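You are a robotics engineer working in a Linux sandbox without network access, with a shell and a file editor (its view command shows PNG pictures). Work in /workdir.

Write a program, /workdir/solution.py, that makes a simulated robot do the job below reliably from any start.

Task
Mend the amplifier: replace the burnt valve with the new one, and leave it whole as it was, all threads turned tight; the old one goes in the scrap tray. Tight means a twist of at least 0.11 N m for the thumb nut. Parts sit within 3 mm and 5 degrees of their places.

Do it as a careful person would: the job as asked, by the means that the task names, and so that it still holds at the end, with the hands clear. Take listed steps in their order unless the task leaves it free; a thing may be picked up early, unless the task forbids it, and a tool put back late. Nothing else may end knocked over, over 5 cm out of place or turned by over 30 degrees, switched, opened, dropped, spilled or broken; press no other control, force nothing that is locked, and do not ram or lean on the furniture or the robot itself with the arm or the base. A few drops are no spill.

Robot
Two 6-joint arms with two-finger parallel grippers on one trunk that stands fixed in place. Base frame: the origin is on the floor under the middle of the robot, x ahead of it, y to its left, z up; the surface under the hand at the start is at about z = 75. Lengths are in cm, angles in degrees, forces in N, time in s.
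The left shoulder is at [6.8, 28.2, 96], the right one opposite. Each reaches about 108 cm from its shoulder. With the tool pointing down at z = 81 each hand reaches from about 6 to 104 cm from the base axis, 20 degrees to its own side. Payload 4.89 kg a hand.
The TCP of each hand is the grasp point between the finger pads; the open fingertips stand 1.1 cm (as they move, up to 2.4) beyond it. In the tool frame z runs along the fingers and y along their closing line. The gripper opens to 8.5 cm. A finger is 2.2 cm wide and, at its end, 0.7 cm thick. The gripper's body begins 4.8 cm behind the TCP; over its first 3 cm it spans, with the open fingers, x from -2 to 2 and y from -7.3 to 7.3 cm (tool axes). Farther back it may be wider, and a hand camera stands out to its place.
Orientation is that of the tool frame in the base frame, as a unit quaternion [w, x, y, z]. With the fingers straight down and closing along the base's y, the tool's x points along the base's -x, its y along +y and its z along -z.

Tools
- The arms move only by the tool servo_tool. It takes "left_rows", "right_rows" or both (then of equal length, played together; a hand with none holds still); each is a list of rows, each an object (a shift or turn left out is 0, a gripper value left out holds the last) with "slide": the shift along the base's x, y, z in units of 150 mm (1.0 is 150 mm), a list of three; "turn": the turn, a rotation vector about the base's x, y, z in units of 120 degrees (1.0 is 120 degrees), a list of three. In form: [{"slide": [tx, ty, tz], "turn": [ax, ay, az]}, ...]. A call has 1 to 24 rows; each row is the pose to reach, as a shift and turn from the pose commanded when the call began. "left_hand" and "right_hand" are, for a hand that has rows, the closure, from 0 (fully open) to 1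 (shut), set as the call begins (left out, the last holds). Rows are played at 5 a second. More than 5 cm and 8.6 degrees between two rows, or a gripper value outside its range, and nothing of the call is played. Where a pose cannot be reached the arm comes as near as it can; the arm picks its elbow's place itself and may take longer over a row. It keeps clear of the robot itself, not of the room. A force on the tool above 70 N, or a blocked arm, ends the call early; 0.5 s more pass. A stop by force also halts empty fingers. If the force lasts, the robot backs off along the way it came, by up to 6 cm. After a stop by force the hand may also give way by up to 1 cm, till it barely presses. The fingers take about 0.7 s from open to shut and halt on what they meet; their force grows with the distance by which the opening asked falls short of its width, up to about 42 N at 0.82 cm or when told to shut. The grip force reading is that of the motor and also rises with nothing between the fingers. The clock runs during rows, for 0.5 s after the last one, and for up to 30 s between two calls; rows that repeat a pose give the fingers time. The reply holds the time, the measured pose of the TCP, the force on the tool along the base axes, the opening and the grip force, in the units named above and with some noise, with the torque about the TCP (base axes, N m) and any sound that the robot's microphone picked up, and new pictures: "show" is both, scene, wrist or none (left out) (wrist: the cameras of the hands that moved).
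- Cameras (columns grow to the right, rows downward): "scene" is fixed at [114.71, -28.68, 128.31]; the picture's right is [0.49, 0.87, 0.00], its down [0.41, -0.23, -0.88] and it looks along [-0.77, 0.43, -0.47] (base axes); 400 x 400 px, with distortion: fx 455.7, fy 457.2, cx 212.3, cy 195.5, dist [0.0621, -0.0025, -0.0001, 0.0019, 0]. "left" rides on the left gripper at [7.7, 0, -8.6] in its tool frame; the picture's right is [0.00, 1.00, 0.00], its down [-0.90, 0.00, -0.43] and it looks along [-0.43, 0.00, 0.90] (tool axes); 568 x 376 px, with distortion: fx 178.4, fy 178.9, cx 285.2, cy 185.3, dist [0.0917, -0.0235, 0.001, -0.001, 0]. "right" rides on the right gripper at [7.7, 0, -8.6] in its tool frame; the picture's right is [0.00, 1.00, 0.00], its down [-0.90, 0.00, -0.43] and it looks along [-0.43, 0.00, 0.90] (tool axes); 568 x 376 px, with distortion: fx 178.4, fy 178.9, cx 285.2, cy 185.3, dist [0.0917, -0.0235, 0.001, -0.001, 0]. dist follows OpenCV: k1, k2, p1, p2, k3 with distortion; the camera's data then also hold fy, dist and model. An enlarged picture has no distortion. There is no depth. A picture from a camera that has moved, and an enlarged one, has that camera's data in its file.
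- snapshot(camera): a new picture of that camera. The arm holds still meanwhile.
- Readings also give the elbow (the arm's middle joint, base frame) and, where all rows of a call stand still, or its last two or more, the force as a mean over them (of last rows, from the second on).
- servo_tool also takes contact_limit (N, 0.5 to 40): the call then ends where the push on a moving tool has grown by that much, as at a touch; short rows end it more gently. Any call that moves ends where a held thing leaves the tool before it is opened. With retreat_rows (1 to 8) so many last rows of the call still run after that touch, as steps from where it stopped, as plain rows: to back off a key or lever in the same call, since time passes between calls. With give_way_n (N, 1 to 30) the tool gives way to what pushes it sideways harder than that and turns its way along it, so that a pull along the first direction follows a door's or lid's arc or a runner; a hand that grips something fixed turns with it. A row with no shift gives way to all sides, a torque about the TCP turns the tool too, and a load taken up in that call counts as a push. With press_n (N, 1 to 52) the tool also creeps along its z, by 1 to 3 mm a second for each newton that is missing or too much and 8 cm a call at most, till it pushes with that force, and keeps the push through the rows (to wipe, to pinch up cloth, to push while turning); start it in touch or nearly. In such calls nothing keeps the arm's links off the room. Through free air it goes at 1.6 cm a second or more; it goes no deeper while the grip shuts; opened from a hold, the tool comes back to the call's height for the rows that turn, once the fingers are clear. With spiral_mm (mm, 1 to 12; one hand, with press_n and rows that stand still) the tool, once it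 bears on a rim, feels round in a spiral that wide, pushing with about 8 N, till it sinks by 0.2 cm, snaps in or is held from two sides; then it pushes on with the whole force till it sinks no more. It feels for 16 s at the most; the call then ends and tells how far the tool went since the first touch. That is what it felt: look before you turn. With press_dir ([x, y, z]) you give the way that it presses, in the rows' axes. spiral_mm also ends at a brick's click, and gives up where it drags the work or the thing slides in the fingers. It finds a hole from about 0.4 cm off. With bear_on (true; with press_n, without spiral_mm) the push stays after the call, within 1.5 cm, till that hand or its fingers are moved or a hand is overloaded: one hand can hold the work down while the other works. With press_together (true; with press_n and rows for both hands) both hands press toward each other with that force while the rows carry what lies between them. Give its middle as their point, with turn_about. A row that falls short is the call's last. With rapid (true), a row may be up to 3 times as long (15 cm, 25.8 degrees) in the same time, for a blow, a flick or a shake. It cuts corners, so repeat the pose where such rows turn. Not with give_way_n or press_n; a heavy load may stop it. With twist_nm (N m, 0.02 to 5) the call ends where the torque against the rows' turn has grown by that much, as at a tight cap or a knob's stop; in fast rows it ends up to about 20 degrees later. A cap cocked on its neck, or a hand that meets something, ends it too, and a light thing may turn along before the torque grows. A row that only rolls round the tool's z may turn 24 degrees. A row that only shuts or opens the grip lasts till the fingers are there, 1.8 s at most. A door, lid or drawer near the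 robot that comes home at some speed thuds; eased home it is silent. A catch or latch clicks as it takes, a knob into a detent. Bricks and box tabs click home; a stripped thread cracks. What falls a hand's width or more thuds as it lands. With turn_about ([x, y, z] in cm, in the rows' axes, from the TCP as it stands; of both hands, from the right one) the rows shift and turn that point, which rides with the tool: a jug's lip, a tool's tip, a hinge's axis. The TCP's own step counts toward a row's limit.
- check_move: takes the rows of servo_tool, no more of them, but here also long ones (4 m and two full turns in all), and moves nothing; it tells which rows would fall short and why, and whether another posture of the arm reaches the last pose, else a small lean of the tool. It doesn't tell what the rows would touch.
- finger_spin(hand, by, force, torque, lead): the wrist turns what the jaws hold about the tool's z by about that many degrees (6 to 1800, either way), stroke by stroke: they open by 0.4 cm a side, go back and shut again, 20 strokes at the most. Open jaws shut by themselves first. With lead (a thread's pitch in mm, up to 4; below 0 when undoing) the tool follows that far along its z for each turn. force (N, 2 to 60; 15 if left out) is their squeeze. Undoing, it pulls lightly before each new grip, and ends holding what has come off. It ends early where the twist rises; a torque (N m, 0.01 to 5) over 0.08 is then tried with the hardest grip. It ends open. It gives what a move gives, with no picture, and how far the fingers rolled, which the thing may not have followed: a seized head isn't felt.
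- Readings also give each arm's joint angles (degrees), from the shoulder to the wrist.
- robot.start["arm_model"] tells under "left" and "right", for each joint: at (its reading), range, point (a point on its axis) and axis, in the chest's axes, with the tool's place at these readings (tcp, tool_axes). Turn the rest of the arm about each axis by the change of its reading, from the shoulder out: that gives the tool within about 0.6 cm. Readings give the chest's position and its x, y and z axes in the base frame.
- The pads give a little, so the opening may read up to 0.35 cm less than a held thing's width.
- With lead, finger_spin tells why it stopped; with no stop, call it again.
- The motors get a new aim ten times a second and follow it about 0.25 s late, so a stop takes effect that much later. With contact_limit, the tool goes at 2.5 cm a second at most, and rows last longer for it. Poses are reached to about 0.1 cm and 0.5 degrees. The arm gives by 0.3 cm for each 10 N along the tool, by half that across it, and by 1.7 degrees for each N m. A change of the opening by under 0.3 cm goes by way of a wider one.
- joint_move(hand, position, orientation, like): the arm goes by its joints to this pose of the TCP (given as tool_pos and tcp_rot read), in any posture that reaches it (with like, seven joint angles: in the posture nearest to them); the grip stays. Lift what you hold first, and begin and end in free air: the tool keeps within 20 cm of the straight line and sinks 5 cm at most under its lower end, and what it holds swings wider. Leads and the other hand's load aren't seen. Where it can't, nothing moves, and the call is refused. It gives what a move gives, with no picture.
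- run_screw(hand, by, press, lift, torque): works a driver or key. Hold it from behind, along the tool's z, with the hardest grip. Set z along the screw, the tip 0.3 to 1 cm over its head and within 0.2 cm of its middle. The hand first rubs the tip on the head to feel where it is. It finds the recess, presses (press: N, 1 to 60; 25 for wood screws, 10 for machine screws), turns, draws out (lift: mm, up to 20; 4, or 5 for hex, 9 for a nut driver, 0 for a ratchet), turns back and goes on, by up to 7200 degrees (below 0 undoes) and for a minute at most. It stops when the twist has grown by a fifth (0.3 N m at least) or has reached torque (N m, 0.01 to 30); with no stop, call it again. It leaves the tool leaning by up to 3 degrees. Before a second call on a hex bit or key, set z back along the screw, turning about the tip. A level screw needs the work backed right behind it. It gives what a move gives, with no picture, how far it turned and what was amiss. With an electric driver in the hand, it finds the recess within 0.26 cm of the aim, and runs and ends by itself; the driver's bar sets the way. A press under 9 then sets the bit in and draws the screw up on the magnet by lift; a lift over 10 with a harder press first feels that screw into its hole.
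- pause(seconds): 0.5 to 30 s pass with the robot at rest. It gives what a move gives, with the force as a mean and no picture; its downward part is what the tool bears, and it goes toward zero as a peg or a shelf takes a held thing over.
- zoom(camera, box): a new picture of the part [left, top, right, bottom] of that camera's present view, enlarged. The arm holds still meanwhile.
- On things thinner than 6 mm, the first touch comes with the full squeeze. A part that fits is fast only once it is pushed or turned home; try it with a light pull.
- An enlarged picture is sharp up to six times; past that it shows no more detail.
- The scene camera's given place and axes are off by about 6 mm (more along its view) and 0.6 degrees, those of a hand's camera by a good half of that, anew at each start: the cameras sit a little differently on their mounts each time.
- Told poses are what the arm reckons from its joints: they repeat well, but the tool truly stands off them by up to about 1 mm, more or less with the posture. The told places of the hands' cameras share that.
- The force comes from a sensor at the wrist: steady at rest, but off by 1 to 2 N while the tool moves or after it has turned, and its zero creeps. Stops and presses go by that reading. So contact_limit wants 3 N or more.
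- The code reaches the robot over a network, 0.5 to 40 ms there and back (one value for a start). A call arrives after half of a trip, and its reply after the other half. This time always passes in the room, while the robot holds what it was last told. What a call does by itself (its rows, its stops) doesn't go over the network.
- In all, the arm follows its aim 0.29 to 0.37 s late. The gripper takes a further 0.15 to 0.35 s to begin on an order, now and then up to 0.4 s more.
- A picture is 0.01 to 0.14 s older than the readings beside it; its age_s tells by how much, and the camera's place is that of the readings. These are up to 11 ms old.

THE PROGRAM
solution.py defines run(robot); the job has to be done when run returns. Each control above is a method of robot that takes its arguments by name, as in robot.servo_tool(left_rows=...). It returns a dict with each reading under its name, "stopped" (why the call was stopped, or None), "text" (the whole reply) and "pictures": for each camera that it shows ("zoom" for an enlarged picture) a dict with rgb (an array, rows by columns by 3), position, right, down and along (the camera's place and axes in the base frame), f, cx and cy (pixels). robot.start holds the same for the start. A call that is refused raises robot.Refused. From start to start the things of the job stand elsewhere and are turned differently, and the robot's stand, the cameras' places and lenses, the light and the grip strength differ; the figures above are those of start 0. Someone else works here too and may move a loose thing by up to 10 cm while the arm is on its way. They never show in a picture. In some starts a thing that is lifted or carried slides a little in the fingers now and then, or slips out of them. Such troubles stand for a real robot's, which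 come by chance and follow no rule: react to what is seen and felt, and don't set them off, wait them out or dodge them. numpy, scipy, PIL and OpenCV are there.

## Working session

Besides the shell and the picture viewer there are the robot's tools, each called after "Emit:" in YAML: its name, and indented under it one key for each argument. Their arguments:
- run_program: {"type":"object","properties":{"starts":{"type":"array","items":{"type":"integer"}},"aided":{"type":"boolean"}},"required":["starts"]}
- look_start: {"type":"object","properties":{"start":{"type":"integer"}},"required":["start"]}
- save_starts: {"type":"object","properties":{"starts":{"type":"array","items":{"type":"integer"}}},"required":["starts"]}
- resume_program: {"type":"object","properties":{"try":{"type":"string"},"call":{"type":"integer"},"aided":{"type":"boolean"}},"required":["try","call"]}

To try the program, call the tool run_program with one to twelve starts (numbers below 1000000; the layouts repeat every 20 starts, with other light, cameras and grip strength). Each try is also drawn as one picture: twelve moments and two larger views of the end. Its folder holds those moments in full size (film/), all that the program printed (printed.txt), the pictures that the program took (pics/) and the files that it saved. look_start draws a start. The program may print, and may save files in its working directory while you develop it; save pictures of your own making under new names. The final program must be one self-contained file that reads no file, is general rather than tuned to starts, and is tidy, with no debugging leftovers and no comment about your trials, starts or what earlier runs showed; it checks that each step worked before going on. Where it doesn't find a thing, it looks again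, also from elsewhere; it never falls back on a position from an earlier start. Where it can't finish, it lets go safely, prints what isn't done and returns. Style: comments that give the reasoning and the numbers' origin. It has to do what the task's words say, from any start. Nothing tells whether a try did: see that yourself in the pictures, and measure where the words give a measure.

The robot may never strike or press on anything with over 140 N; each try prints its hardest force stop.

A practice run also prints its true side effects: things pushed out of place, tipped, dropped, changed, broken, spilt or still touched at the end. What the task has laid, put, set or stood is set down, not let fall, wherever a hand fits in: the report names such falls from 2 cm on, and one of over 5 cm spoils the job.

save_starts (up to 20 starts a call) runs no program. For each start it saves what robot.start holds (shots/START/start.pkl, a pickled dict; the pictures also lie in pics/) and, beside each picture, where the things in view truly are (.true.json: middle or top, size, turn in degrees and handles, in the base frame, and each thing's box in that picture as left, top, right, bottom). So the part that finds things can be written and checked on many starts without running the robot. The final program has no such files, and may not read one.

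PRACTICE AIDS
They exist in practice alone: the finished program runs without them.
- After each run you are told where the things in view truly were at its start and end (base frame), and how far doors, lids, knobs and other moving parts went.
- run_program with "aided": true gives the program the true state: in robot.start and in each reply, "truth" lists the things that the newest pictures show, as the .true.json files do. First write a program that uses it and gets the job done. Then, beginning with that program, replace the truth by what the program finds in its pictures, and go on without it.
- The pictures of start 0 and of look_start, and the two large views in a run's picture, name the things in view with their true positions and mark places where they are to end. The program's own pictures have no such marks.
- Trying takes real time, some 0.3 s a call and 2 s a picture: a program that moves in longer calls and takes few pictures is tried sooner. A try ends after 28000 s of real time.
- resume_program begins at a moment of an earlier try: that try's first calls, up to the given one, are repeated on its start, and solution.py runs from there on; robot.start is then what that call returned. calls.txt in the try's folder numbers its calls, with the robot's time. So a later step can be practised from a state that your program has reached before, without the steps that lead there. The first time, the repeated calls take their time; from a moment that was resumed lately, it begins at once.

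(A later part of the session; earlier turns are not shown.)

```bash
cd /workdir && cat src/d_vision.py src/e_arm.py
```

```text
# ---------------------------------------------------------------- seeing

def camera_pose(picture):
    axes = np.column_stack([picture['right'], picture['down'], picture['along']])
    return Pose(picture['position'], Rotation.from_matrix(axes).as_matrix())


class View:
    """A picture without distortion, and the camera's pose."""

    def __init__(self, picture, mount=None):
        self.rgb = np.ascontiguousarray(picture['rgb'])
        self.f, self.centre = picture['f'], np.array([picture['cx'], picture['cy']])
        self.told = camera_pose(picture)
        self.camera = self.told @ (mount or Pose())
        self.open = np.ones(self.rgb.shape[:2], np.uint8)
        # In logarithms an edge is as strong in the shade as in the light; the
        # added 25 grey levels keep the grain of dark places from counting.
        self.tone = np.log(self.rgb.astype(np.float32) + 25)
        self.smooth = cv2.GaussianBlur(self.rgb.astype(np.float32) / 100, (0, 0), 0.9)
        self.fields = {}

    def project(self, points, camera=None):
        camera = camera or self.camera
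        p = (points - camera.t) @ camera.R
        return self.f * p[..., :2] / np.maximum(p[..., 2:], 0.5) + self.centre

    def scale(self, point):
        """Pixels to the centimetre there."""
        return self.f / max((point - self.camera.t) @ self.camera.R[:, 2], 0.5)

    def hide(self, points):
        cv2.fillConvexPoly(self.open, cv2.convexHull(np.round(self.project(points)).astype(np.int32)), 0)

    def sample(self, image, uv, how=cv2.INTER_LINEAR):
        uv = np.asarray(uv, np.float32)
        return cv2.remap(image, uv[..., 0], uv[..., 1], how)

    def pick(self, image, points):
        """The image's values at the pixels of these points, 0 outside."""
        column, row = np.round(self.project(points)).astype(int).T
        inside = (column >= 0) & (column < image.shape[1]) & (row >= 0) & (row < image.shape[0])
        return (image[row * inside, column * inside].T * inside).T

    def shows(self, uv):
        """Which of these pixels lie in the picture and are not hidden by the hand."""
        return self.sample(self.open, np.reshape(uv, (-1, 1, 2)), cv2.INTER_NEAREST)[:, 0] > 0

    def contour(self, shape, pose):
        """The shape's edge points (in its own frame), their pixels and their normals in the picture."""
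        points, normals = shape.contour(pose.inverse()(self.camera.t))
        return points, self.project(pose(points)), unit((normals @ pose.R.T @ self.camera.R)[:, :2])

    def field(self, blur):
        """Cosine and sine of twice the direction of the edge at each pixel, faded where it is faint.
        Spreading the directions, and not the picture, keeps thin lines such as a valve's pins."""
        blur = round(max(blur, 1.0))
        if blur not in self.fields:
            if blur == 1:
                soft = cv2.GaussianBlur(self.tone, (0, 0), 1)
                gx, gy = (cv2.Sobel(soft, -1, *order) / 8 for order in ((1, 0), (0, 1)))
                xx, yy, xy = (gx * gx).sum(2), (gy * gy).sum(2), (gx * gy).sum(2)
                field = np.dstack([xx - yy, 2 * xy]) / (xx + yy + FAINT ** 2)[..., None]
            else:
                field = cv2.GaussianBlur(self.field(1), (0, 0), 0.8 * blur)
                field /= np.hypot(np.linalg.norm(field, axis=2, keepdims=True), 0.25)
            self.fields[blur] = field * self.open[..., None]
        return self.fields[blur]

    def agreement(self, shape, pose, shifts=np.zeros((1, 3)), slack=0.0):
        """For each shift of the pose, how well the picture's edges follow the shape's: about
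        0 for chance and 1 at best. Edges may be off by slack (cm)."""
        points, _, normals = self.contour(shape, pose)
        twice = np.c_[normals[:, 0] ** 2 - normals[:, 1] ** 2, 2 * normals[:, 0] * normals[:, 1]]
        uv = self.project(pose(points) + shifts[:, None])
        found = self.sample(self.field(slack * self.scale(pose.t)), uv)
        shown = self.sample(self.open, uv, cv2.INTER_NEAREST).sum(1)
        # A body of which little shows must not win with that little.
        return (found * twice).sum((1, 2)) / np.maximum(shown, 0.6 * len(points))

    def matches(self, shape, pose, reach):
        """For each edge point, the edge of the picture that lies within reach (pixels) across it."""
        points, uv, normals = self.contour(shape, pose)
        steps = np.arange(-reach - 1, reach + 1.01, 0.5)
        line = self.sample(self.smooth, uv[:, None] + steps[:, None] * normals[:, None])
        slope = np.linalg.norm(line[:, 2:] - line[:, :-2], axis=2)
        before, here, after = slope[:, :-2], slope[:, 1:-1], slope[:, 2:]
        steps = steps[2:-2]
        peaks = (here >= before) & (here > after) & (here > FAINT / 2)
        best = (peaks * np.sqrt(here) * (1 - 0.6 * (steps / reach) ** 2)).argmax(1)
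        at = np.arange(len(points)), best
        bend = np.minimum(before[at] - 2 * here[at] + after[at], -1e-6)
        offset = steps[best] + np.clip(0.25 * (before[at] - after[at]) / bend, -0.25, 0.25)
        margin = (reach + 1) * normals
        good = peaks[at] & self.shows(uv + margin) & self.shows(uv - margin)
        weight = here[at] / np.hypot(here[at], FAINT)
        return points[good], (uv + offset[:, None] * normals)[good], (normals * weight[:, None])[good]

    def tinted(self, tint, points):
        """The share of the picture within half a centimetre of each point that has this tint."""
        hue, saturation, _ = cv2.split(cv2.cvtColor(self.smooth, cv2.COLOR_RGB2HSV))
        alike = (wrap(hue) > tint[0]) & (wrap(hue) < tint[1]) & (saturation > tint[2])
        soft = cv2.GaussianBlur(np.float32(alike * self.open), (0, 0), min(0.5 * self.scale(points.mean(0)), 9))
        return self.pick(soft, points)

    def bare(self, tone):
        """Where the picture shows the bench, whose tone is given: its colour, no brighter, no edge."""
        off = cv2.GaussianBlur(self.tone, (0, 0), 1.5) - tone
        light = off.mean(2)
        colour = np.linalg.norm(off - light[..., None], axis=2)
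        edges = np.linalg.norm(self.field(1), axis=2)
        alike = (colour < 0.13) & (light < 0.45) & (light > -0.8) & (edges < 0.85) & (self.open > 0)
        return cv2.erode(np.uint8(alike), np.ones((5, 5), np.uint8), borderValue=0)


FAINT = 0.04   # slope of the tone per pixel: twice that of the grain
PIXEL = 0.7    # how far a matched edge may miss before it counts for less
HELD = 1e-3    # as a spread: this coordinate is not free


def solve(misses, start, spread):
    """Least squares in which wrong matches fade out; spread is the doubt about each unknown."""
    def scaled(q):
        m = misses(q * spread) / PIXEL
        return np.r_[np.sign(m) * np.sqrt(np.log1p(m * m)), q]
    return least_squares(scaled, start / spread, method='lm', x_scale=1.0, max_nfev=200).x * spread


def agreement_of(views, shape, pose, slack=0.0):
    return float(np.mean([view.agreement(shape, pose, slack=slack) for view in views]))


def fit(views, shape, guess, spread, frame=Pose(), reaches=(5, 3, 2)):
    """The pose near guess that lays the shape's edges on those of the pictures, and the agreement.
    Guess, result and spread (3 shifts, 3 turns) are in the given frame."""
    spread, q = np.array(spread, float), np.zeros(6)
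    for reach in reaches:
        pairs = [(view, *view.matches(shape, frame @ guess.nudged(q), reach)) for view in views]

        def misses(q):
            pose = frame @ guess.nudged(q)
            return np.concatenate([((view.project(pose(p)) - uv) * n).sum(1) for view, p, uv, n in pairs])
        q = solve(misses, q, spread)
    pose = guess.nudged(q)
    return pose, agreement_of(views, shape, frame @ pose)


def lattice(radius, step, axes=(X, Y)):
    ticks = np.arange(-round(radius / step), round(radius / step) + 1) * step
    shifts = np.array(list(itertools.product(ticks, repeat=len(axes)))) @ np.array(axes)
    return shifts[np.linalg.norm(shifts, axis=1) <= radius + 1e-6]


def search(views, shape, poses, shifts, step):
    """The best of the given poses, each tried at each of the shifts, which lie step apart."""
    scores = np.array([np.mean([view.agreement(shape, pose, shifts, 0.6 * step) for view in views], axis=0)
                       for pose in poses])
    which, where = np.unravel_index(scores.argmax(), scores.shape)
    return poses[which] + shifts[where]


def turned(thing, pose, axes, most):
    """The pose turned about the thing's middle by up to so many degrees, in small steps."""
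    middle = thing.middle(pose)
    return [Pose(middle, turn(way)) @ (pose - middle) for way in lattice(most, thing.swing, axes)]


def fit_mount(views, guard, guess):
    """The camera's error on its mount and the level guard's pose that best explain all the views."""
    pairs, shape = [], guard.shape
    for view in views:
        # The slots repeat every 1.2 cm; the nuts keep the search from locking on to the wrong ones.
        pose = search([view], GUARD_AND_NUTS, turned(guard, guess, [Z], 4), lattice(3.6, 0.15), 0.15)
        pose, _ = fit([view], shape, pose, (0.3, 0.3, 0.4, 0.5, 0.5, 1), reaches=(7, 5, 3, 2))
        pairs.append((view, *view.matches(shape, pose, 2)))

    def misses(q):
        mount, pose = Pose().nudged(q[:6]), guess.nudged(q[6:])
        return np.concatenate([((view.project(pose(p), view.told @ mount) - uv) * n).sum(1)
                               for view, p, uv, n in pairs])

    # The task gives the mount's error as about 0.35 cm and 0.35 degrees.
    spread = np.array([0.4, 0.4, 0.4, 0.4, 0.4, 0.4, 1, 1, 1, HELD, HELD, 3])
    q = least_squares(lambda q: np.r_[misses(q), q / spread], np.zeros(12)).x
    for _ in range(3):
        q = solve(misses, q, spread)
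        mount, pose = Pose().nudged(q[:6]), guess.nudged(q[6:])
        for view in views:
            view.camera = view.told @ mount
        pairs = [(view, *view.matches(shape, pose, 2)) for view in views]
    return mount, pose


def scan(views, thing, places, tilts, step, keep=3):
    """The likeliest poses of the thing, resting on one of the places with one of the tilts."""
    stances = thing.stances(tilts)
    if thing.tint and len(places):
        middles = places + thing.height / 2 * Z
        places = places[np.max([view.tinted(thing.tint, middles) for view in views], axis=0) > 0.3]
    # The outline changes with the line of sight, so it is worked out anew for each tile of 6 cm.
    tiles = np.round(places[:, 0] / 6) * 1000 + np.round(places[:, 1] / 6)
    found = []
    for tile in np.unique(tiles):
        spots = places[tiles == tile]
        centre = spots.mean(0)
        near = [view for view in views if view.pick(view.open, spots).any()]
        best = (0, None)
        for stance in stances if near else ():
            pose = thing.resting(stance) + centre
            scores = [view.agreement(thing.shape, pose, spots - centre, 0.6 * step) for view in near]
            scores = np.sort(scores, axis=0)[-3:].sum(0) / 3
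            if scores.max() > best[0]:
                best = scores.max(), pose + (spots[scores.argmax()] - centre)
        found.append(best)
    return [pose for score, pose in sorted(found, key=lambda pair: -pair[0])[:keep] if score > thing.sure / 3]


def right_way(views, thing, pose):
    """The pose, or the one upended: the thing's mark has to show where it is due, and only there."""
    def evidence(way):
        mark = way(thing.mark.place.mean(0))
        due = [view for view in views if angle(mark - thing.middle(way), view.camera.t - mark) < 55]
        return sum(view.agreement(thing.mark, way, lattice(0.09, 0.03)).max() - 0.45 for view in due)
    return max((pose, thing.upended(pose)), key=evidence) if thing.mark else pose


def changed(views, earlier, points):
    """Which points lie near one that looks other than before in most of the pictures that show it."""
    votes = np.zeros(len(points))
    for now, then in zip(views, earlier):
        shown = now.pick(now.open, points) * then.pick(then.open, points) > 0
        new, old = (cv2.GaussianBlur(view.tone, (0, 0), 1) for view in (now, then))
        # The exposure adapts, and the hand comes back to its station only within two pixels.
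        tone = now.pick(new, points)
        tone -= np.median((tone - then.pick(old, points))[shown], axis=0)
        low, high = (then.pick(bound(old, np.ones((5, 5))), points) for bound in (cv2.erode, cv2.dilate))
        votes += shown * np.where(np.maximum(low - tone, tone - high).max(1) > 3 * FAINT, 1, -1)
    return cKDTree(points[votes > 0]).query(points)[0] < 1.2


def carve(views, places):
    """The points up to 7 cm over the places that no picture shows to be empty. A point is empty
    if the bare bench is seen through it. What lies beyond the bench's edge counts as taken."""
    points = np.concatenate([places + height * Z for height in (0.3, 1.5, 3, 5, 7)])
    taken = np.ones(len(points), bool)
    tones = np.concatenate([view.pick(view.tone, places)[view.pick(view.open, places) > 0] for view in views])
    for view in views:
        taken &= view.pick(view.bare(np.median(tones, axis=0)), points) == 0
    return points[np.cumprod(taken.reshape(5, -1), axis=0).ravel() > 0]


# ---------------------------------------------------------------- an arm

class Setback(Exception):
    """Something went wrong that another try may put right."""


def hand_at(place, yaw=0.0, lean=0.0):
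    """A hand that points down. At yaw 0 its camera is on the robot's side; lean lifts the camera."""
    return Pose(place, turn(yaw * Z) @ turn(lean * Y) @ np.diag([-1.0, 1.0, -1.0]))


def fingertip(opening):
    """How far the fingertips stand beyond the TCP: from 1.1 when open to 2.4 when nearly shut."""
    return 2.4 - 1.3 * ((opening - 1) / 7.5) ** 2


def hand_parts(opening):
    """Pads, knuckles, links, body and camera, each as the corners of its far and its near face."""
    tip, pad = fingertip(opening), opening / 2

    def face(half_x, y0, y1, z, x=0.0):
        return [(x - half_x, y0, z), (x + half_x, y0, z), (x + half_x, y1, z), (x - half_x, y1, z)]

    finger = np.array([[face(1.1, pad, pad + 0.75, tip), face(1.1, pad, pad + 0.75, tip - 3.8)],
                       [face(0.9, pad + 0.5, pad + 1.2, tip - 2.2), face(1.6, pad, pad + 2.4, tip - 4.2)],
                       [face(1.9, pad, pad + 2.4, tip - 4.3), face(1.9, 1.0, 4.6 + opening / 3, -7.2)]])
    body = [face(3.2, -3.5, 3.5, -7.6), face(4.5, -4.5, 4.5, -26)]
    camera = [face(3.3, -3, 3, -7.2, 7.0), face(3.3, -3, 3, -12, 7.0)]
    return np.concatenate([finger, finger * (1, -1, 1), [body, camera]])


def hand_skin(opening):
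    """Points on the edges and faces of those parts."""
    corners = hand_parts(opening)
    lines = np.linspace(corners[:, 0], corners[:, 1], 6)
    return np.concatenate([lines, (lines + np.roll(lines, 1, axis=2)) / 2]).reshape(-1, 3)


class Arm:
    def __init__(self, robot, side):
        self.robot, self.side = robot, side
        self.sign = 1 if side == 'left' else -1
        self.shoulder = np.add(robot.start['chest position'], robot.start['arm_model'][side]['point'][0])
        self.lens = robot.start['pictures'][side]
        self.heard = ''
        self.read(robot.start)
        self.aim = self.pose     # the pose that was last commanded
        self.camera = self.pose.inverse() @ camera_pose(self.lens)
        self.mount = None        # the true camera in the frame of the told one, once measured
        self.load = None         # the thing in the fingers
        self.held = None         # its pose in the tool frame

    def read(self, reply):
        w, x, y, z = reply[f'{self.side}_tcp_rot']
        self.pose = Pose(reply[f'{self.side}_tool_pos'], Rotation.from_quat([x, y, z, w]).as_matrix())
        self.opening = reply[f'{self.side}_width']
        self.stopped = reply['stopped'] or ''
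        self.fell_short = 'out of reach' in reply['text']
        self.heard += reply['text'].partition('heard:')[2]

    def posture(self, pose):
        """The reach that the arm has to spare at this pose, and the angle of its last joint.
        By the arm's model the wrist lies 24.2 behind the TCP and 13.3 beside the arm's plane,
        on a link of 10 from the forearm's end, which reaches 81.7 from the shoulder."""
        along = pose.R[:, 2]
        wrist = pose.t - 24.2 * along - self.shoulder
        plane = heading(wrist) + self.sign * math.degrees(math.asin(13.3 / math.hypot(*wrist[:2])))
        normal = turn(plane * Z) @ Y
        link = unit(np.cross(along, normal))
        spare = 81.7 - np.linalg.norm(wrist + self.sign * 13.3 * normal - 10 * link)
        return spare, math.degrees(math.atan2(-pose.R[:, 1] @ link, -pose.R[:, 0] @ link))

    def reaches(self, pose):
        spare, wrist = self.posture(pose)
        # With 61 to spare the forearm meets the upper arm; the last joint ends at 175.
        return 0.2 < spare < 57 and abs(wrist) < 168

    def within_reach(self, pose):
        """The pose drawn in toward the shoulder as far as need be, for a look from nearby."""
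        while self.posture(pose)[0] < 0.5:
            pose = pose + 0.5 * unit(level(self.shoulder - pose.t))
        return pose

    def play(self, rows, opening=None, **options):
        """Rows are shifts and turns from the aim."""
        options[f'{self.side}_rows'] = [{'slide': (row[:3] / 15).tolist(), 'turn': (row[3:] / 120).tolist()}
                                        for row in rows]
        if opening is not None:
            options[f'{self.side}_hand'] = 1 - opening / 8.5
        self.read(self.robot.servo_tool(**options))
        strays = self.stopped or self.fell_short or 'turn_about' in options or 'press_n' in options
        self.aim = self.pose if strays else self.aim.nudged(rows[-1])
        # The pads give by 0.35 at most, so a smaller opening means that the fingers are empty.
        if self.load and self.opening < 2 * self.load.radius - 0.5:
            thing = self.let_go()
            thing.lost = True
            raise Setback(f'the {thing.name} slipped out of the fingers')
        if self.stopped and 'asked' not in self.stopped and 'press_n' not in options:
            raise Setback(f'a move was stopped: {self.stopped}')

    def let_go(self):
        thing, self.load = self.load, None
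        thing.pose = self.pose @ self.held
        return thing

    def jaws(self, opening):
        self.play([np.zeros(6)], opening)

    def move(self, goal, opening=None, within=0.2):
        """Through free air. The joints stick and may leave the hand 0.1 off; where that matters,
        what is missing is added. Easing makes the middle rows 1.5 times as long as the mean."""
        for _ in range(4):
            way = self.aim.way_to(goal)
            count = math.ceil(max(np.linalg.norm(way[:3]) / 2.5, np.linalg.norm(way[3:]) / 5.5, 1))
            calls = math.ceil(count / 22)
            for _ in range(calls):
                self.play(np.outer(eased(math.ceil(count / calls)), way / calls), opening)
            if np.linalg.norm(self.pose.t - goal.t) < within:
                return
            self.aim = self.pose

    def roll(self, degrees, sink=0.0, pace=15.5, **options):
        """About the tool's own axis, counterclockwise seen from above; such rows may turn 24 degrees."""
        way = np.r_[-sink * Z, -degrees * self.aim.R[:, 2]]
        self.play(np.outer(eased(max(1, math.ceil(abs(degrees) / pace))), way), **options)

    def roll_for(self, goal):
        """The roll about the tool's axis that turns the hand as the goal has it. It goes the way round
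        that does not take the last joint through its end stop."""
        _, _, z, w = Rotation.from_matrix(goal.R.T @ self.aim.R).as_quat()
        change = self.posture(goal)[1] - self.posture(self.pose)[1]
        return change + wrap(2 * math.degrees(math.atan2(z, w)) - change)

    def swing_to(self, goal, opening=None):
        roll = self.roll_for(goal)
        if abs(roll) > 40:
            self.roll(roll)
        self.move(goal, opening)

    def press(self, force):
        """Pushes along the tool; should it bear on a rim, it feels round for the hole."""
        self.play(np.zeros((2, 6)), press_n=force, spiral_mm=4)

    def spin(self, **orders):
        self.read(self.robot.finger_spin(hand=self.side, **orders))
        self.aim = self.pose

    def feel(self, goal, force=4, pace=0.5):
        """Toward the goal until the push has grown by force. Tells whether it was stopped on the way."""
        start, way = self.aim, self.aim.way_to(goal)
        length = max(np.linalg.norm(way[:3]), 0.01)
        count = math.ceil(max(length / pace, np.linalg.norm(way[3:]) / 2))
        for left in range(count, 0, -24):
            self.play(np.outer(np.arange(1, min(left, 24) + 1) / count, way), contact_limit=force)
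            if self.stopped:
                self.aim = start.nudged(way * np.clip((self.pose.t - start.t) @ way[:3] / length ** 2, 0, 1))
                return True
        return bool(np.linalg.norm(self.aim.t - goal.t) > 0.5)

    def look(self, point, radius, past_load=True):
        """An enlarged picture of what lies within radius of the point, with the hand masked out."""
        lens, (rows, columns) = self.lens, self.lens['rgb'].shape[:2]
        seen = (self.pose @ self.camera).inverse()(point)
        depth = max(seen[2], 1.0)
        slope = seen[:2] / depth
        pixel = lens['f'] * slope * (1 + lens['dist'][0] * min(slope @ slope, 1)) + (lens['cx'], lens['cy'])
        size = np.array([columns, rows])
        half = size / 2 * np.clip(2 * lens['f'] * radius / depth / rows, 1 / 6, 1)
        pixel = np.clip(pixel, half, size - half)
        reply = self.robot.zoom(camera=self.side, box=np.r_[pixel - half, pixel + half].astype(int).tolist())
        view = View(reply['pictures']['zoom'], self.mount)
        self.pose = view.told @ self.camera.inverse()
        for part in hand_parts(self.opening)[:-2]:
            view.hide(self.pose(part.reshape(-1, 3)))
        if self.load and past_load:
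            view.hide((self.pose @ self.held)(self.load.points))
        return view


def eased(count):
    """Shares of a way that begin and end slowly; the last is repeated twice so that the arm has settled."""
    share = np.minimum(np.arange(1, count + 3) / count, 1)
    return share * share * (3 - 2 * share)
```

```bash
cd /workdir && cat src/f_stock.py
```

```text
# ---------------------------------------------------------------- getting about and finding things

AREA = np.array([18, 50])    # half depth and half width of what the survey's pictures cover


class Failure(Exception):
    """The job cannot be finished."""


def cells(points):
    """Indices into a map with cells of half a centimetre; negative ones wrap round."""
    return np.round(2 * points[..., 0]).astype(int), np.round(2 * points[..., 1]).astype(int)


class Workplace:
    """What stands on the bench and where, and the arm that does the job."""

    def __init__(self, robot):
        self.arms = [Arm(robot, 'left'), Arm(robot, 'right')]
        self.arm = None
        self.bench = BENCH
        self.centre = None         # of the work area
        self.first_views = None    # of the work area, before anything was moved
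        self.headroom = 1.5        # of a load over what it passes
        self.clutter = None        # points that are taken by things foreign to the job
        self.amplifier = Thing('amplifier', AMPLIFIER, (6.3, 10, 8.3), 0.4, boxes=CHASSIS + UPRIGHTS)
        self.tray = Thing('scrap tray', TRAY, (5.5, 4.25, 2.8), 0.45, RED, boxes=TRAY_BOXES)
        self.guard = Thing('guard', GUARD, (2.2, 10, 1.5), 0.45, GREEN, (0.75, 1.65), (0, 0, 11.5))
        self.nuts = [Thing(f'{side} nut', NUT, (1.07, 1.07, 1.48), 0.52, YELLOW, (0.74, 1.86), (0, y, 13), NUT_HOLE)
                     for side, y in (('left', 8.5), ('right', -8.5))]
        self.can = Thing('can', CAN, (1.44, 1.44, 7.02), 0.55, None, (5.4, 1.6), (0, 0, 4.2), CAN_HOLE)
        self.burnt = Thing('burnt valve', BURNT, (1.04, 1.04, 5.33), 0.42, None, (3.5, 1.85), (0, 0, 4.3))
        self.valve = Thing('new valve', VALVE, (1.04, 1.04, 5.33), 0.42, None, (3.5, 1.85), (0, 0, 4.3))
        self.parts = [*self.nuts, self.guard, self.can, self.burnt, self.valve]
        for part in self.parts:
            part.fitted = part is not self.valve

    def standing(self, but=None):
        """The things whose places are known, the amplifier at least roughly."""
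        loose = [thing for thing in (self.tray, *self.parts) if thing.pose and not thing.lost]
        return [thing for thing in (self.amplifier, *loose) if thing is not but and thing is not self.arm.load]

    def place_amplifier(self, pose):
        self.amplifier.pose = pose
        for part in self.parts:
            if part.fitted:
                part.pose = pose @ part.home

    # ---- getting about

    def clear_height(self):
        """The TCP's height at which fingers and load pass 1.5 over the thumb nuts."""
        arm = self.arm
        hang = np.linalg.norm(arm.held.t) if arm.load else 0
        return self.bench + 16 + max(2.5, hang)

    def rise(self):
        arm, height = self.arm, self.clear_height()
        if arm.aim.t[2] < height - 0.3:
            arm.move(arm.within_reach(arm.aim.at_height(height)))

    def travel(self, goal, opening=None):
        """Over everything to the place above the goal, or to the goal if that is higher."""
        self.rise()
        self.arm.swing_to(self.arm.within_reach(goal.at_height(max(goal.t[2], self.clear_height()))), opening)

    def retire(self, arm):
        """Up and back to the arm's own side, out of the other's way."""
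        self.arm = arm
        self.travel(hand_at(level(arm.shoulder, self.bench + 35) + (34, -6 * arm.sign, 0)))

    def relief(self):
        """A map of heights over the bench, widened by a cell. Clutter is known only in layers of 2 cm."""
        points = np.concatenate([self.clutter.data + 2 * Z, *(thing.pose(thing.points) for thing in self.standing())])
        heights = np.zeros((400, 400))
        np.maximum.at(heights, cells(points), points[:, 2] - self.bench)
        return maximum_filter(heights, 3, mode='wrap')

    def carry(self, goal):
        """Takes the load to a place above the goal, gently and low: should it slip, it is to fall little
        and on nothing. It goes out by one gate and in by another, each leg at a height of its own."""
        arm, start, relief = self.arm, self.arm.aim, self.relief()
        beside = maximum_filter(relief, 9, mode='wrap')
        body = np.concatenate([arm.held(arm.load.points), hand_skin(arm.opening)])
        # On the middle leg the hand first rolls on the spot and then moves.
        roll, shares = arm.roll_for(goal), np.r_[np.zeros(15), np.linspace(0, 1, 30)]
        turns = [Pose(R=start.R @ turn(-part * Z)) for part in np.linspace(0, roll, 15)]
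        turns += [turns[-1].nudged(share * turns[-1].way_to(Pose(R=goal.R))) for share in shares[15:]]
        turning = np.array([pose(body) for pose in turns])

        def leg(a, b, bodies):
            points = bodies + (level(a) + np.outer(shares, level(b - a)))[:, None]
            height = (relief[cells(points)] - points[..., 2]).max() + self.headroom
            under = beside[cells(points[:, :len(arm.load.points)])].max(1).mean()
            return height, span(a, b) * (height + 2 * under)

        def gates(end, bodies):
            shifts = [shift for radius in (7, 9, 12) for shift in ring(radius, 8)
                      if arm.reaches(end.at_height(self.clear_height()) + shift)]
            return [(end + shift, *leg(end.t, end.t + shift, bodies)) for shift in (np.zeros(3), *shifts)]

        ways = []
        for (a, out, harm_a), (b, into, harm_b) in itertools.product(gates(start, turning[0]), gates(goal, turning[-1])):
            across, harm = leg(a.t, b.t, turning)
            heights = np.array([start.t[2] - self.bench, out, across, into, goal.t[2] - self.bench])
            ways.append((harm_a + harm + harm_b + abs(np.diff(heights ** 2)).sum() / 2, a, b, heights[1:4]))
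        _, a, b, heights = min(ways, key=lambda way: way[0])
        for end, height, rolled in zip((a, b, goal), self.bench + heights, (0, roll, 0)):
            self.glide(arm.aim.at_height(height))
            if abs(rolled) > 1:
                arm.roll(rolled)
            self.glide(end.at_height(height))

    def glide(self, goal):
        """Twice the force that reads as a touch, and less than half of what shifts the amplifier."""
        if abs(self.arm.aim.way_to(goal)).max() > 0.3 and self.arm.feel(goal, force=8, pace=2.5):
            self.headroom += 4
            self.amplifier.lost = True
            raise Setback('the hand met something on its way')

    # ---- looking

    def look_round(self, point, radius, height=0):
        """Pictures from three sides: the camera stands 7.7 off the hand's axis, so a roll takes it round."""
        arm, views = self.arm, []
        way = -1 if arm.posture(arm.pose)[1] > 0 else 1
        over = arm.within_reach(hand_at(level(point, max(self.bench + height, self.clear_height()))))
        for yaw in (-115, 0, 115)[::way]:
            self.travel(hand_at(over.t, yaw - arm.posture(over)[1]))
            views.append(arm.look(point, radius))
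        return views[::way]

    def calibrate(self, guess):
        """Measures how the camera sits on its mount, and with it the guard's pose, from pictures of the
        guard. Rolls tell the mount's shifts from its turns, leans its depth, and a step aside its roll."""
        arm, views, middle = self.arm, [], self.guard.middle(guess)
        for yaw, lean, step in ((-90, 0, 0), (0, 20, 0), (0, -20, 0), (0, 0, 12), (90, 0, 0)):
            hand = hand_at(middle, guess.yaw + yaw, lean)
            self.travel(Pose(hand((-3, step * arm.sign, -12)), hand.R))
            views.append(arm.look(middle, 11))
        mount, pose = fit_mount(views, self.guard, guess)
        for part in (self.guard, *self.nuts):
            if agreement_of(views, part.shape, pose @ self.guard.home.inverse() @ part.home) < 0.8 * part.sure:
                return None
        arm.mount = mount
        return pose

    def find_amplifier(self):
        """By its green guard, which is the easiest to tell. The first look goes to the middle of
        what both arms reach, the next ones to the places round it."""
        for place in ((68, 8), (68, 38), (68, -22), (45, 20), (45, -10)):
            centre = level(place, self.bench + 11.5)
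            views = self.look_round(centre, 22, 33)
            for guess in scan(views, self.guard, centre + lattice(26, 0.5), [0], 0.5):
                guard = self.calibrate(guess)
                if guard:
                    pose = guard @ self.guard.home.inverse()
                    self.bench = pose.t[2]
                    # The guard is alike at both ends; the chassis tells which way the amplifier faces.
                    self.place_amplifier(max((pose, pose @ Pose(R=turn(180 * Z))),
                                             key=lambda way: agreement_of(views, AMPLIFIER, way, 0.3)))
                    return True
        return False

    def take_stock(self):
        """Finds everything before anything is taken apart. The first arm that reaches both nuts does the job."""
        for arm, other in (self.arms, self.arms[::-1]):
            self.retire(other)
            self.retire(arm)
            if self.find_amplifier() and all(arm.reaches(hand_at(nut.pose.t + 6 * Z)) for nut in self.nuts):
                break
        else:
            raise Failure('no amplifier was found within reach')
        # The work area has more room on that arm's side.
        self.centre = self.amplifier.pose.t + (1, 8 * arm.sign, 0)
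        self.first_views = self.survey()
        for thing in (self.tray, self.valve):
            self.find(thing)
        places = self.work_area(0.5)
        foreign = np.min([thing.gap(places) for thing in self.standing()], axis=0) > 1.5
        self.clutter = cKDTree(carve(self.first_views, places[foreign]))

    def work_area(self, step, ahead=0):
        places = self.centre + lattice(AREA[1], step)
        return places[self.inside(places) > 0] + ahead * X

    def inside(self, points):
        """How far the points lie inside the work area."""
        return np.min(AREA - abs(points - self.centre)[:, :2], axis=1)

    def survey(self, ahead=0):
        """Pictures of the work area from three stations."""
        stations = [self.centre + (ahead, y * self.arm.sign, 0) for y in (-24, 0, 24)]
        return [view for station in stations for view in self.look_round(station, 18, 25)]

    def supports(self, thing, places):
        """The places raised to what a part could rest on there, and its home, to which it may have fallen back."""
        if not thing.home:
            return places
        others = self.standing(but=thing)
        places[:, 2] = np.maximum(self.bench, np.max([other.top(places) for other in others], axis=0))
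        for other in others:
            if other.round:
                places = places[other.gap(places) > 0.1]
        home = self.amplifier.pose(thing.home.t)
        return np.concatenate([places, *(home + lattice(0.6, 0.2) + z * Z for z in (0, 0.4, 0.8, 1.2))])

    def leads(self, thing):
        """Guesses at the thing's pose: near the place where it was last, then wherever the work area has
        changed, then from other stations."""
        step = 0.3 if thing.round else 0.5
        if thing.pose:
            places = self.supports(thing, level(thing.middle(), self.bench) + lattice(thing.extent + 3, step))
            views = self.look_round(np.median(places, axis=0) + Z, 2 * thing.extent + 3)
            places = places[self.clutter.query(places)[0] > 0.5]
            yield from scan(views, thing, places, [0, 90], step)
            if thing.round:
                yield from scan(views, thing, places, range(15, 90, 15), step)
            views, places = self.survey(), self.supports(thing, self.work_area(step))
            yield from scan(views, thing, places[changed(views, self.first_views, places + Z)], [0, 90], step, keep=6)
        else:
            yield from scan(self.first_views, thing, self.work_area(step), [0], step)
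        for ahead in (14, -14):
            yield from scan(self.survey(ahead), thing, self.supports(thing, self.work_area(step, ahead)), [0, 90], step)

    def find(self, thing):
        thing.lost = True
        if not any(self.inspect(thing, guess) for guess in self.leads(thing)):
            raise Failure(f'the {thing.name} was not found')

    def inspect(self, thing, guess, doubt=1.0):
        """Measures the thing's pose from three sides, if it is near the guess."""
        views = self.look_round(thing.middle(guess), thing.extent + 2)
        if thing is self.amplifier and self.guard.fitted:
            for view in views:
                view.hide((guess @ self.guard.home)(self.guard.points))
        pose, spread = guess, (0.2, 0.2, 0.2, 3, 3, 3)
        for _ in range(2):
            poses = turned(thing, pose, pose.R.T[[0, 1 if thing.round else 2]], 3 * thing.swing)
            poses += [thing.upended(way) for way in poses if 45 < way.tilt < 135]
            if thing in self.nuts:      # so squat that a guess tells little of how it lies
                poses += [Pose(thing.middle(pose), R) @ Pose(-thing.height / 2 * Z) for R in thing.stances([0, 90])]
            pose = search(views, thing.shape, poses, lattice(0.5, 0.1, (X, Y, Z)), 0.1)
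            if not thing.round:
                # Long straight edges and the guard's slots also agree well when slid along themselves.
                pose = search(views, thing.shape, [pose], lattice(5, 0.1), 0.1)
        pose, _ = max((fit(views, thing.shape, start, spread) for start in (guess, pose)), key=lambda found: found[1])
        # A tilt too small to be told is taken for none.
        if pose.tilt < max(1.3 * thing.swing, 3):
            pose, spread = Pose(pose.t, turn(pose.yaw * Z)), (0.2, 0.2, 0.2, HELD, HELD, HELD if thing.round else 1)
        pose, agreement = fit(views, thing.shape, right_way(views, thing, pose), spread)
        # The two nuts look alike, and so do the two valves.
        twins = [other for other in self.standing(but=thing) if other.radius == thing.radius]
        if agreement < doubt * thing.sure or any(twin.gap(thing.middle(pose)[None]) == 0 for twin in twins):
            return False
        thing.pose, thing.lost = pose, False
        if thing is self.amplifier:
            self.place_amplifier(Pose(level(pose.t, self.bench), turn(pose.yaw * Z)))
        return True

    def look_again(self, thing):
        if not self.inspect(thing, thing.pose):
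            self.find(thing)

    def glance(self, thing):
        """One picture from where the hand is, to see that the thing is still there, and just where.
        The hand looks along a fallen part, and so can tell only how far it lies to the side."""
        views, was = [self.arm.look(thing.middle(), thing.extent + 1.5)], thing.pose
        axes = [unit(np.cross(Z, was.R[:, 2]))] if fallen(was) else (X, Y)
        pose = search(views, thing.shape, [was], lattice(1.4, 0.07, axes), 0.07)
        free = HELD if fallen(was) else 0.2
        pose, agreement = fit(views, thing.shape, pose, (free, free, HELD, HELD, HELD, HELD if thing.round else 2))
        if agreement < (0.4 if fallen(was) else 0.8) * thing.sure or thing.fitted and span(pose.t, was.t) > 0.5:
            thing.lost, self.amplifier.lost = True, thing.fitted
            raise Setback(f'the {thing.name} is not where it was')
        thing.pose = right_way(views, thing, pose)
        if thing.pose is not pose:
            raise Setback(f'the {thing.name} lies the other way round')

    def sight(self, shape, feature, hand, aside):
        """How far a feature of the amplifier stands off its known place. Told poses are off by up to 0.1
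        with the posture; a look with the hand turned as it will work cancels that. The hand steps aside
        so that neither it nor a load hides the feature."""
        point = self.amplifier.pose(feature)
        guess = Pose(level(point, self.bench), self.amplifier.pose.R)
        self.travel(Pose(guess.t - hand.R @ aside, hand.R))
        views = [self.arm.look(point, 3)]
        pose = search(views, shape, [guess], lattice(0.45, 0.03), 0.03)
        pose, agreement = fit(views, shape, pose, (0.1, 0.1, HELD, HELD, HELD, HELD), reaches=(3, 2))
        if agreement < 0.35:
            self.amplifier.lost = True
            raise Setback('the amplifier is not where it was')
        return pose.t - guess.t
```

```bash
cd /workdir && cat src/g_job.py
```

```text
# ---------------------------------------------------------------- handling

ROOM = 1.4      # the jaws open this much wider than a part
SQUEEZE = 0.8   # and shut this much narrower, which gives about their full force
STEEPEST = 60   # the hand's largest lean, camera up: there its wrist just clears the bench
PITCH = 0.08    # of the studs: a nut rises by 0.5 cm in the six and a quarter turns that free it
TIGHT = 0.17    # N m: half as much again as is asked; the pads slip from about 0.2 on
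# Where guard or nut stands on a stud's end, it is tried at these shifts; they fit within about 0.12 cm.
FEEL_ROUND = [np.zeros(3), *ring(0.13, 6), *ring(0.27, 10)]


def slant_of(R):
    """The lean at which the hand holds a part upright that is turned by R in the tool frame."""
    return math.degrees(math.atan2(R[0, 2], -R[2, 2]))


def resting_lean(slant):
    """The lean at which such a part is set down: upright, or else as few quarter turns from it as can be."""
    return next(lean for lean in slant + np.array([0, -90, 90, -180, 180]) if -35 < lean < STEEPEST + 3)


class Job(Workplace):
    def __init__(self, robot):
        super().__init__(robot)
        self.bumps = []          # poses at which the hand met something unforeseen
        self.setbacks = 0        # in the present step

    def risk(self, hand, opening, part):
        """How much of the hand, and of the camera's line of sight, would come within 1 cm of something
        on its way down to this pose."""
        points = hand(np.concatenate([hand_skin(opening), np.linspace(self.arm.camera.t, 2 * Z, 12)]))
        way = np.concatenate([points + height * Z for height in (0, 2.5, 5, 7.5, 10)])
        gaps = np.min([thing.gap(way) for thing in self.standing(but=part)], axis=0).reshape(5, -1).min(0)
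        gaps = np.minimum(gaps, 5 * np.maximum(0, points[:, 2] - self.bench))
        risk = np.sum(np.maximum(0, 1 - gaps) ** 2) + 5 * np.sum(gaps < 0.15)
        # The clutter's outline is rough, so it counts for less.
        risk += 0.1 * np.sum(np.maximum(0, 1 - self.clutter.query(points, distance_upper_bound=1)[0]) ** 2)
        return risk + 20 * sum(span(hand.t, bump.t) < 0.4 and angle(hand.R[:, 0], bump.R[:, 0]) < 10
                               for bump in self.bumps)

    def best(self, part, options, opening=None):
        """Each option is what speaks against it, a pose of the hand, and poses that are to follow.
        Gives the clearest that the arm reaches."""
        least, chosen = math.inf, None
        for cost, *hands in sorted(options, key=lambda option: option[0]):
            if cost >= least:
                break
            if all(map(self.arm.reaches, hands)):
                cost += sum(self.risk(hand, opening or 2 * part.radius + ROOM, part) for hand in hands)
                least, chosen = min((least, chosen), (cost, hands[0]), key=lambda pair: pair[0])
        if not chosen:
            raise Failure(f'the arm does not reach where the {part.name} needs it')
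        return chosen

    def descend(self, goal):
        if self.arm.feel(goal):
            self.bumps.append(goal)
            raise Setback('the hand met something on its way down')

    def usual(self, part, pose, hand):
        """The usual grip shuts from front to back, so that the fingers pass between the power valves.
        A nut that is to be screwed on needs most of the wrist's range for its first turn."""
        if part in self.nuts and not part.fitted:
            return self.arm.posture(hand)[1] > 140
        return angle(hand.R[:, 0], self.arm.sign * pose.R[:, 1]) < 7

    def grip(self, part, pose, R, slide=0.0):
        """The hand, turned by R, with its jaws round the part and their tips just over what it rests on."""
        height, beyond = part.hold
        hand = Pose(pose(height * Z) + slide * unit(level(R[:, 0])) - beyond * R[:, 2], R)
        tips = hand(hand_parts(2 * part.radius)[0, 0])[:, 2].min()
        return hand + max(0, part.middle(pose)[2] - part.depth(pose.R) + 0.2 - tips) * Z

    def grips(self, part):
        """The ways to take the part: the jaws shut across its axis, and the hand may lean or slide aside
        to keep clear. Each time that the part would have to be set down again speaks against a grip."""
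        pose, point = part.pose, part.pose(part.hold[0] * Z)
        if not part.round:
            turns = [pose.R @ hand_at(point, yaw).R for yaw in (-90, 90)]
        else:
            yaws = heading(pose.R[:, 2]) + np.array([0, 180]) if fallen(pose) else pose.yaw + np.arange(0, 360, 15)
            turns = [hand_at(point, yaw, lean).R for yaw in yaws for lean in (-30, -15, 0, 15, 30)]
        for R in turns:
            slant = slant_of(R.T @ pose.R)
            stops = (abs(slant) > 6) + abs(slant - resting_lean(slant)) / 90
            for slide in (0, 0.5, -0.5, 2, -2, 4, -4, 8.8, -8.8):
                if part.gap(point + (slide + 0.5 * np.sign(slide)) * unit(level(R[:, 0]))[None]) == 0:
                    hand = self.grip(part, pose, R, slide)
                    # A wrist near the middle of its range breaks ties.
                    habit = 0.3 * (not self.usual(part, pose, hand)) + abs(self.arm.posture(hand)[1]) / 1000
                    yield 2 * stops + math.sqrt(2 * abs(slide)) + habit, hand

    def reach_for(self, part):
        """Ends with the open jaws round the part. It is looked at from just above and again from
        there, since it may be moved while the hand is on its way."""
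        arm, hand = self.arm, self.best(part, self.grips(part))
        grip = part.pose.inverse() @ hand
        above = (part.middle()[2] + part.depth(part.pose.R) + 3.6 - hand.t[2]) * Z
        self.travel(hand, 2 * part.radius + ROOM)
        self.descend(hand + above)
        self.glance(part)
        arm.move(part.pose @ grip + above)
        self.descend(part.pose @ grip)
        self.glance(part)
        self.descend(part.pose @ grip)

    def take(self, part):
        """Ends with the part in the fingers, a little over where it was."""
        arm = self.arm
        if part.lost:
            part.fitted = False
            self.find(part)
        self.reach_for(part)
        if part in self.nuts and span(part.pose.t, self.amplifier.pose(part.home.t)) < 0.4:
            self.unscrew(part)
        else:
            arm.jaws(2 * part.radius - SQUEEZE)
        if abs(arm.opening - 2 * part.radius) > 0.4:
            part.lost = True
            raise Setback(f'the jaws did not shut on the {part.name}')
        held = arm.pose.inverse() @ part.pose
        # The jaws have centred the part between them.
        arm.load, arm.held, part.fitted = part, held - held(part.hold[0] * Z)[1] * Y, False
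        # The valve leaves its socket at 10 N, the other parts with less.
        if arm.feel(arm.aim + 1.5 * Z, force=20):
            self.release()
            part.lost = True
            raise Setback(f'the {part.name} is stuck')

    def check_hold(self):
        """Sees how the load sits in the fingers. The camera looks along the plane in which it can slide
        and so judges that plane poorly; a slide straight down is believed if it explains the picture."""
        arm, part = self.arm, self.arm.load
        if abs(self.slant()) > 20:
            return     # the camera may look along it; besides, such a load is only set down by feel
        views = [arm.look(part.middle(arm.pose @ arm.held), part.extent + 1.5, past_load=False)]
        hand, was = arm.pose, arm.pose @ arm.held
        pose = search(views, part.shape, [was], lattice(1.2, 0.03, [hand.R[:, 2]]), 0.05)
        arm.held, simple = fit(views, part.shape, hand.inverse() @ pose, (HELD / 10, 0.05, 0.3, HELD, HELD, HELD), hand)
        if simple < 0.6:
            pose = search(views, part.shape, turned(part, was, [hand.R[:, 1]], 20),
                          lattice(1.2, 0.06, hand.R.T[[0, 2]]), 0.06)
            held, agreement = fit(views, part.shape, hand.inverse() @ pose, (0.2, 0.05, 0.2, HELD, 2, HELD), hand)
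            if agreement > simple + 0.1:
                arm.held = held

    def slant(self):
        return slant_of(self.arm.held.R)

    def fetch(self, part):
        """Ends with the part held upright and by its middle. One that has fallen over is stood up on the
        bench first, a quarter turn at a time."""
        for _ in range(5):
            if not self.arm.load:
                self.take(part)
            self.check_hold()
            if abs(self.slant()) < 6 and abs(self.arm.held(part.hold[0] * Z)[0]) < 1:
                return
            self.park(part)
        raise Setback(f'the {part.name} would not stand up')

    def set_down(self, hand):
        """Lowers the load until it bears on what is under it, which should be about here, and lets go."""
        arm = self.arm
        arm.move(hand.at_height(arm.aim.t[2]))
        if arm.feel(hand + 0.9 * Z) or not arm.feel(hand - 1.2 * Z, pace=0.1):
            self.bumps.append(hand)
            raise Setback(f'the {arm.load.name} did not come down where it should')
        self.release()
        self.rise()

    def release(self):
        part = self.arm.let_go()
        self.arm.jaws(2 * part.radius + ROOM)

    def lowered(self, spots, merits, lean):
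        """The hand's best pose with its load resting on one of the spots. A hand that leans far keeps its
        wrist on the robot's side, where the bench ends. A part that is laid needs room for the grip that
        will stand it up, with the camera down at its top end."""
        arm, part, options = self.arm, self.arm.load, []
        if part.round:
            yaws = range(135, 226, 15) if lean > 35 else range(0, 360, 15)
            turns = [hand_at(Z, yaw, lean).R @ arm.held.R for yaw in yaws]
        else:
            turns = [self.amplifier.pose.R]
        for pose in map(part.resting, turns):
            hands = [pose @ arm.held.inverse()]
            if fallen(pose) and part is not self.burnt:
                hands.append(self.grip(part, pose, hand_at(Z, heading(pose.R[:, 2]) + 180, STEEPEST - 90).R))
            swing = angle(hands[0].R[:, 0], arm.aim.R[:, 0])
            options += [(swing / 200 - merit, *(hand + spot for hand in hands)) for spot, merit in zip(spots, merits)]
        return self.best(part, options)

    def park(self, part):
        """Sets the load down on the bench where there is most room, upright if the grip allows it."""
        arm, spots = self.arm, self.work_area(1.5)
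        outline = np.linspace(-1, 1, 7)[:, None] * self.amplifier.pose.R[:, 1] * (part.half_length - part.radius)
        points = (spots[:, None] + outline).reshape(-1, 3)
        # The fifth nearest point of the clutter, since a stain on the mat may have left a few.
        gaps = [self.clutter.query(points, [5])[0][:, 0], self.inside(points)]
        gaps += [thing.gap(points) for thing in self.standing()]
        gaps += [np.linalg.norm(points - level(bump.t, self.bench), axis=1) for bump in self.bumps]
        room = np.min(gaps, axis=0).reshape(len(spots), -1).min(1) - part.radius
        merits = np.minimum(room, 6) - 0.05 * np.linalg.norm(spots - self.amplifier.pose.t, axis=1)
        hand = self.lowered(spots[room > 1], merits[room > 1], resting_lean(self.slant()))
        self.carry(hand)
        self.set_down(hand)
        part.pose = hand @ arm.held

    def clear_away(self, part):
        self.fetch(part)
        self.park(part)

    def discard(self, part):
        """Lays the valve in the tray: leaning far over, its foot is set down and the rest follows.
        Should it slip and fall in, it is laid there anew, unless the fingers cannot get at it."""
        if self.setbacks > 2 and not self.arm.load and self.in_tray(part):
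            return
        self.look_again(self.tray)
        arm, tray = self.arm, self.tray
        if not arm.load:
            self.take(part)
        self.check_hold()
        hand = self.lowered([tray.pose(0.4 * Z)], [0], min((self.slant() - 45) % 180 - 45, STEEPEST - 3))
        self.carry(hand)
        arm.move(hand.at_height(max(arm.aim.t[2], hand.t[2] + 4)))
        was = tray.pose.t
        self.glance(tray)
        self.set_down(hand + (tray.pose.t - was))
        part.lost = True
        if not self.in_tray(part):
            raise Setback(f'the {part.name} is not in the tray')

    def in_tray(self, part):
        if part.lost:
            self.find(part)
        return np.all(abs(self.tray.pose.inverse()(part.middle())) < (5.2, 3.95, 3.5))

    # ---- putting together

    def hand_home(self, part):
        """The hand's pose with the part at its home, turned as it was; before it is taken, in the usual grip."""
        arm, home = self.arm, self.amplifier.pose @ part.home
        held = arm.held if arm.load else hand_at(sum(part.hold) * Z, -90 * arm.sign).inverse()
        hands = [home @ Pose(R=turn(yaw * Z)) @ held.inverse() for yaw in range(0, 360, 15 if part.round else 360)]
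        return self.best(part, [(10 * (not self.usual(part, home, hand)), hand) for hand in hands])

    def line_up(self, part):
        """A fresh look at where the part has to go: a nut's stud, or the two posts."""
        amplifier, hand = self.amplifier, self.hand_home(part)
        if part in self.nuts:
            self.place_amplifier(amplifier.pose + self.sight(STUD, level(part.home.t, 13.5), hand, 2 * X))
        else:
            aside = 6, 6 * np.sign(hand.R[:, 1] @ (hand.t - self.arm.shoulder)), 0
            left, right = (self.sight(POST, way * STUD_AT + 12.5 * Z, hand, aside) for way in (1, -1))
            swing = math.degrees((right - left) @ amplifier.pose.R[:, 0] / (2 * STUD_AT[1]))
            self.place_amplifier(amplifier.pose.nudged(np.r_[(left + right) / 2, swing * Z]))

    def seat(self, part, rim, shifts, has_taken):
        """Brings the part to its home and lowers it. If it is off, it stops on a rim that much higher."""
        arm = self.arm
        self.line_up(part)
        self.fetch(part)
        home = self.hand_home(part) @ arm.held
        self.carry(home @ arm.held.inverse())
        self.check_hold()
        hand, arm.heard = home @ arm.held.inverse(), ''
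        for shift in shifts:
            over = hand + shift + (rim + 0.4) * Z
            arm.move(over.at_height(max(arm.aim.t[2], over.t[2])))
            if arm.feel(over) and arm.pose.t[2] > over.t[2] + 0.6:
                break
            arm.move(over.at_height(arm.aim.t[2]), within=0.04)
            arm.feel(hand + shift - 0.6 * Z, pace=0.1)
            if has_taken(arm.pose.t[2] - hand.t[2]):
                return self.release()
            arm.feel(arm.aim.at_height(over.t[2]), force=15)
        self.amplifier.lost = True
        raise Setback(f'the {part.name} did not go home')

    def confirm(self, part):
        """Checks that the part sits at its home as closely as the task asks. It was felt to go there,
        so a fainter sight of it will do."""
        home = self.amplifier.pose @ part.home
        self.rise()
        part.lost = True
        if not self.inspect(part, home, doubt=0.7):
            raise Setback(f'the {part.name} is not seen at its place')
        if np.linalg.norm(part.pose.t - home.t) > 0.3 or part.pose.tilt > 5:
            raise Setback(f'the {part.name} does not sit right')
        part.fitted = True

    def plug_in(self, part, rim, force):
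        """Valve and can are fast once they are heard to snap in."""
        def snaps(_):
            if 'snap' not in self.arm.heard:
                self.arm.press(force)
            return 'snap' in self.arm.heard
        self.seat(part, rim, FEEL_ROUND[:1], snaps)
        self.confirm(part)

    def put_guard_on(self):
        """The studs' ends stand 1.2 over its plate; it is on when it has sunk by half of that."""
        self.seat(self.guard, 1.2, FEEL_ROUND, lambda high: high < 0.6)
        self.confirm(self.guard)

    # ---- threads; a call of finger_spin lasts for a good two turns

    def unscrew(self, nut):
        """Three calls do it unless the pads slip. The hand rises by the lead even then, so it is
        set back each time to a height that suits the nut anywhere on its thread."""
        arm, start = self.arm, self.arm.aim
        for _ in range(8):
            arm.spin(by=-1800, force=60, lead=-10 * PITCH)
            if 'come off' in arm.stopped:
                nut.pose += (arm.pose.t[2] - start.t[2]) * Z
                return
            arm.move(Pose(start.t + 3 * PITCH * Z, arm.aim.R), within=0.06)
        nut.lost = True
        raise Setback(f'the {nut.name} does not come off')

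    def start_thread(self, high):
        """Turns the nut on about its own axis; it has taken if it then withstands a light pull. Its foot
        stands 0.45 high where it has slipped over the stud's end, and 0.8 where it has not."""
        arm = self.arm
        if high > 0.9:
            return False
        axis = ((arm.pose @ arm.held).t - arm.pose.t).tolist()
        arm.roll(-300, sink=0.05 + PITCH, turn_about=axis)
        if arm.feel(arm.aim + 0.6 * Z, pace=0.1):
            return True
        arm.roll(300, turn_about=axis)
        return False

    def tighten(self, nut):
        """Runs the nut down, then proves the twist with the hardest grip. Tells whether it is tight."""
        arm = self.arm
        hand = hand_at(self.amplifier.pose(nut.home.t) + sum(nut.hold) * Z)
        hand = hand_at(hand.t, -arm.posture(hand)[1])
        for _ in range(5):
            arm.move(hand + 3 * PITCH * Z, within=0.06)
            arm.spin(by=1800, force=15, torque=TIGHT, lead=10 * PITCH)
            if arm.stopped:
                break
        # A weak grip may slip before the first twist is reached; the second is still over what is asked.
        for twist in (TIGHT, TIGHT, 0.13):
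            arm.move(hand, within=0.06)
            arm.jaws(0)
            arm.roll(-45, pace=2.5, twist_nm=twist)
            tight = bool(arm.stopped)
            # The torque reads roughly in motion. The thread gains 0.013 N m a degree, so this makes sure.
            arm.roll(-10)
            arm.jaws(2 * nut.radius + ROOM)
            if tight:
                break
        return tight

    def screw_on(self, nut):
        self.seat(nut, 0.85, FEEL_ROUND, self.start_thread)
        if not self.tighten(nut):
            raise Setback(f'the {nut.name} does not come tight')
        self.confirm(nut)

    # ---- the whole

    def withdraw(self):
        """After a setback: straight up, with the load if it comes along freely."""
        arm = self.arm
        if arm.load and arm.feel(arm.aim + Z, force=15):
            arm.let_go().lost = True
        if not arm.load:
            arm.jaws(min(arm.opening + 1, 8.5))
        self.rise()

    def persist(self, step, *arguments):
        self.setbacks = 0
        while self.setbacks < 10:
            try:
                if self.setbacks:
                    self.withdraw()
                if self.amplifier.lost:
                    self.look_again(self.amplifier)
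                return step(*arguments)
            except Setback as setback:
                print(f'{setback}; trying again')
                self.setbacks += 1
        raise Failure('too many setbacks')

    def give_up(self):
        """Puts down what is held, on a free place or else on whatever is under it, and clears the hand."""
        arm = self.arm
        try:
            self.withdraw()
            if arm.load:
                self.park(arm.load)
        except (Setback, Failure):
            if arm.load:
                arm.feel(arm.aim.at_height(self.bench))
                self.release()
        self.retire(arm)

    def steps(self):
        """Rims: the socket stands 0.5 over the seated valve's foot, its skirt 0.8 over the can's.
        Forces: the valve snaps in at 12 N and the can at 4."""
        return [('find the things', self.take_stock),
                *((f'take off the {part.name}', self.clear_away, part) for part in (*self.nuts, self.guard, self.can)),
                ('lay the burnt valve in the tray', self.discard, self.burnt),
                ('plug in the new valve', self.plug_in, self.valve, 0.5, 18),
                ('put the can back', self.plug_in, self.can, 0.8, 8),
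                ('put the guard back', self.put_guard_on),
                *((f'screw the {nut.name} tight', self.screw_on, nut) for nut in self.nuts),
                ('take the hand away', lambda: self.retire(self.arm))]


def run(robot):
    job = Job(robot)
    steps = job.steps()
    try:
        while steps:
            job.persist(*steps[0][1:])
            steps.pop(0)
        print('The amplifier is mended.')
    except (Failure, robot.Refused) as failure:
        print(f'Stopped: {failure}. Not done: {"; ".join(step[0] for step in steps)}.')
        with contextlib.suppress(Setback, robot.Refused):
            job.give_up()
```

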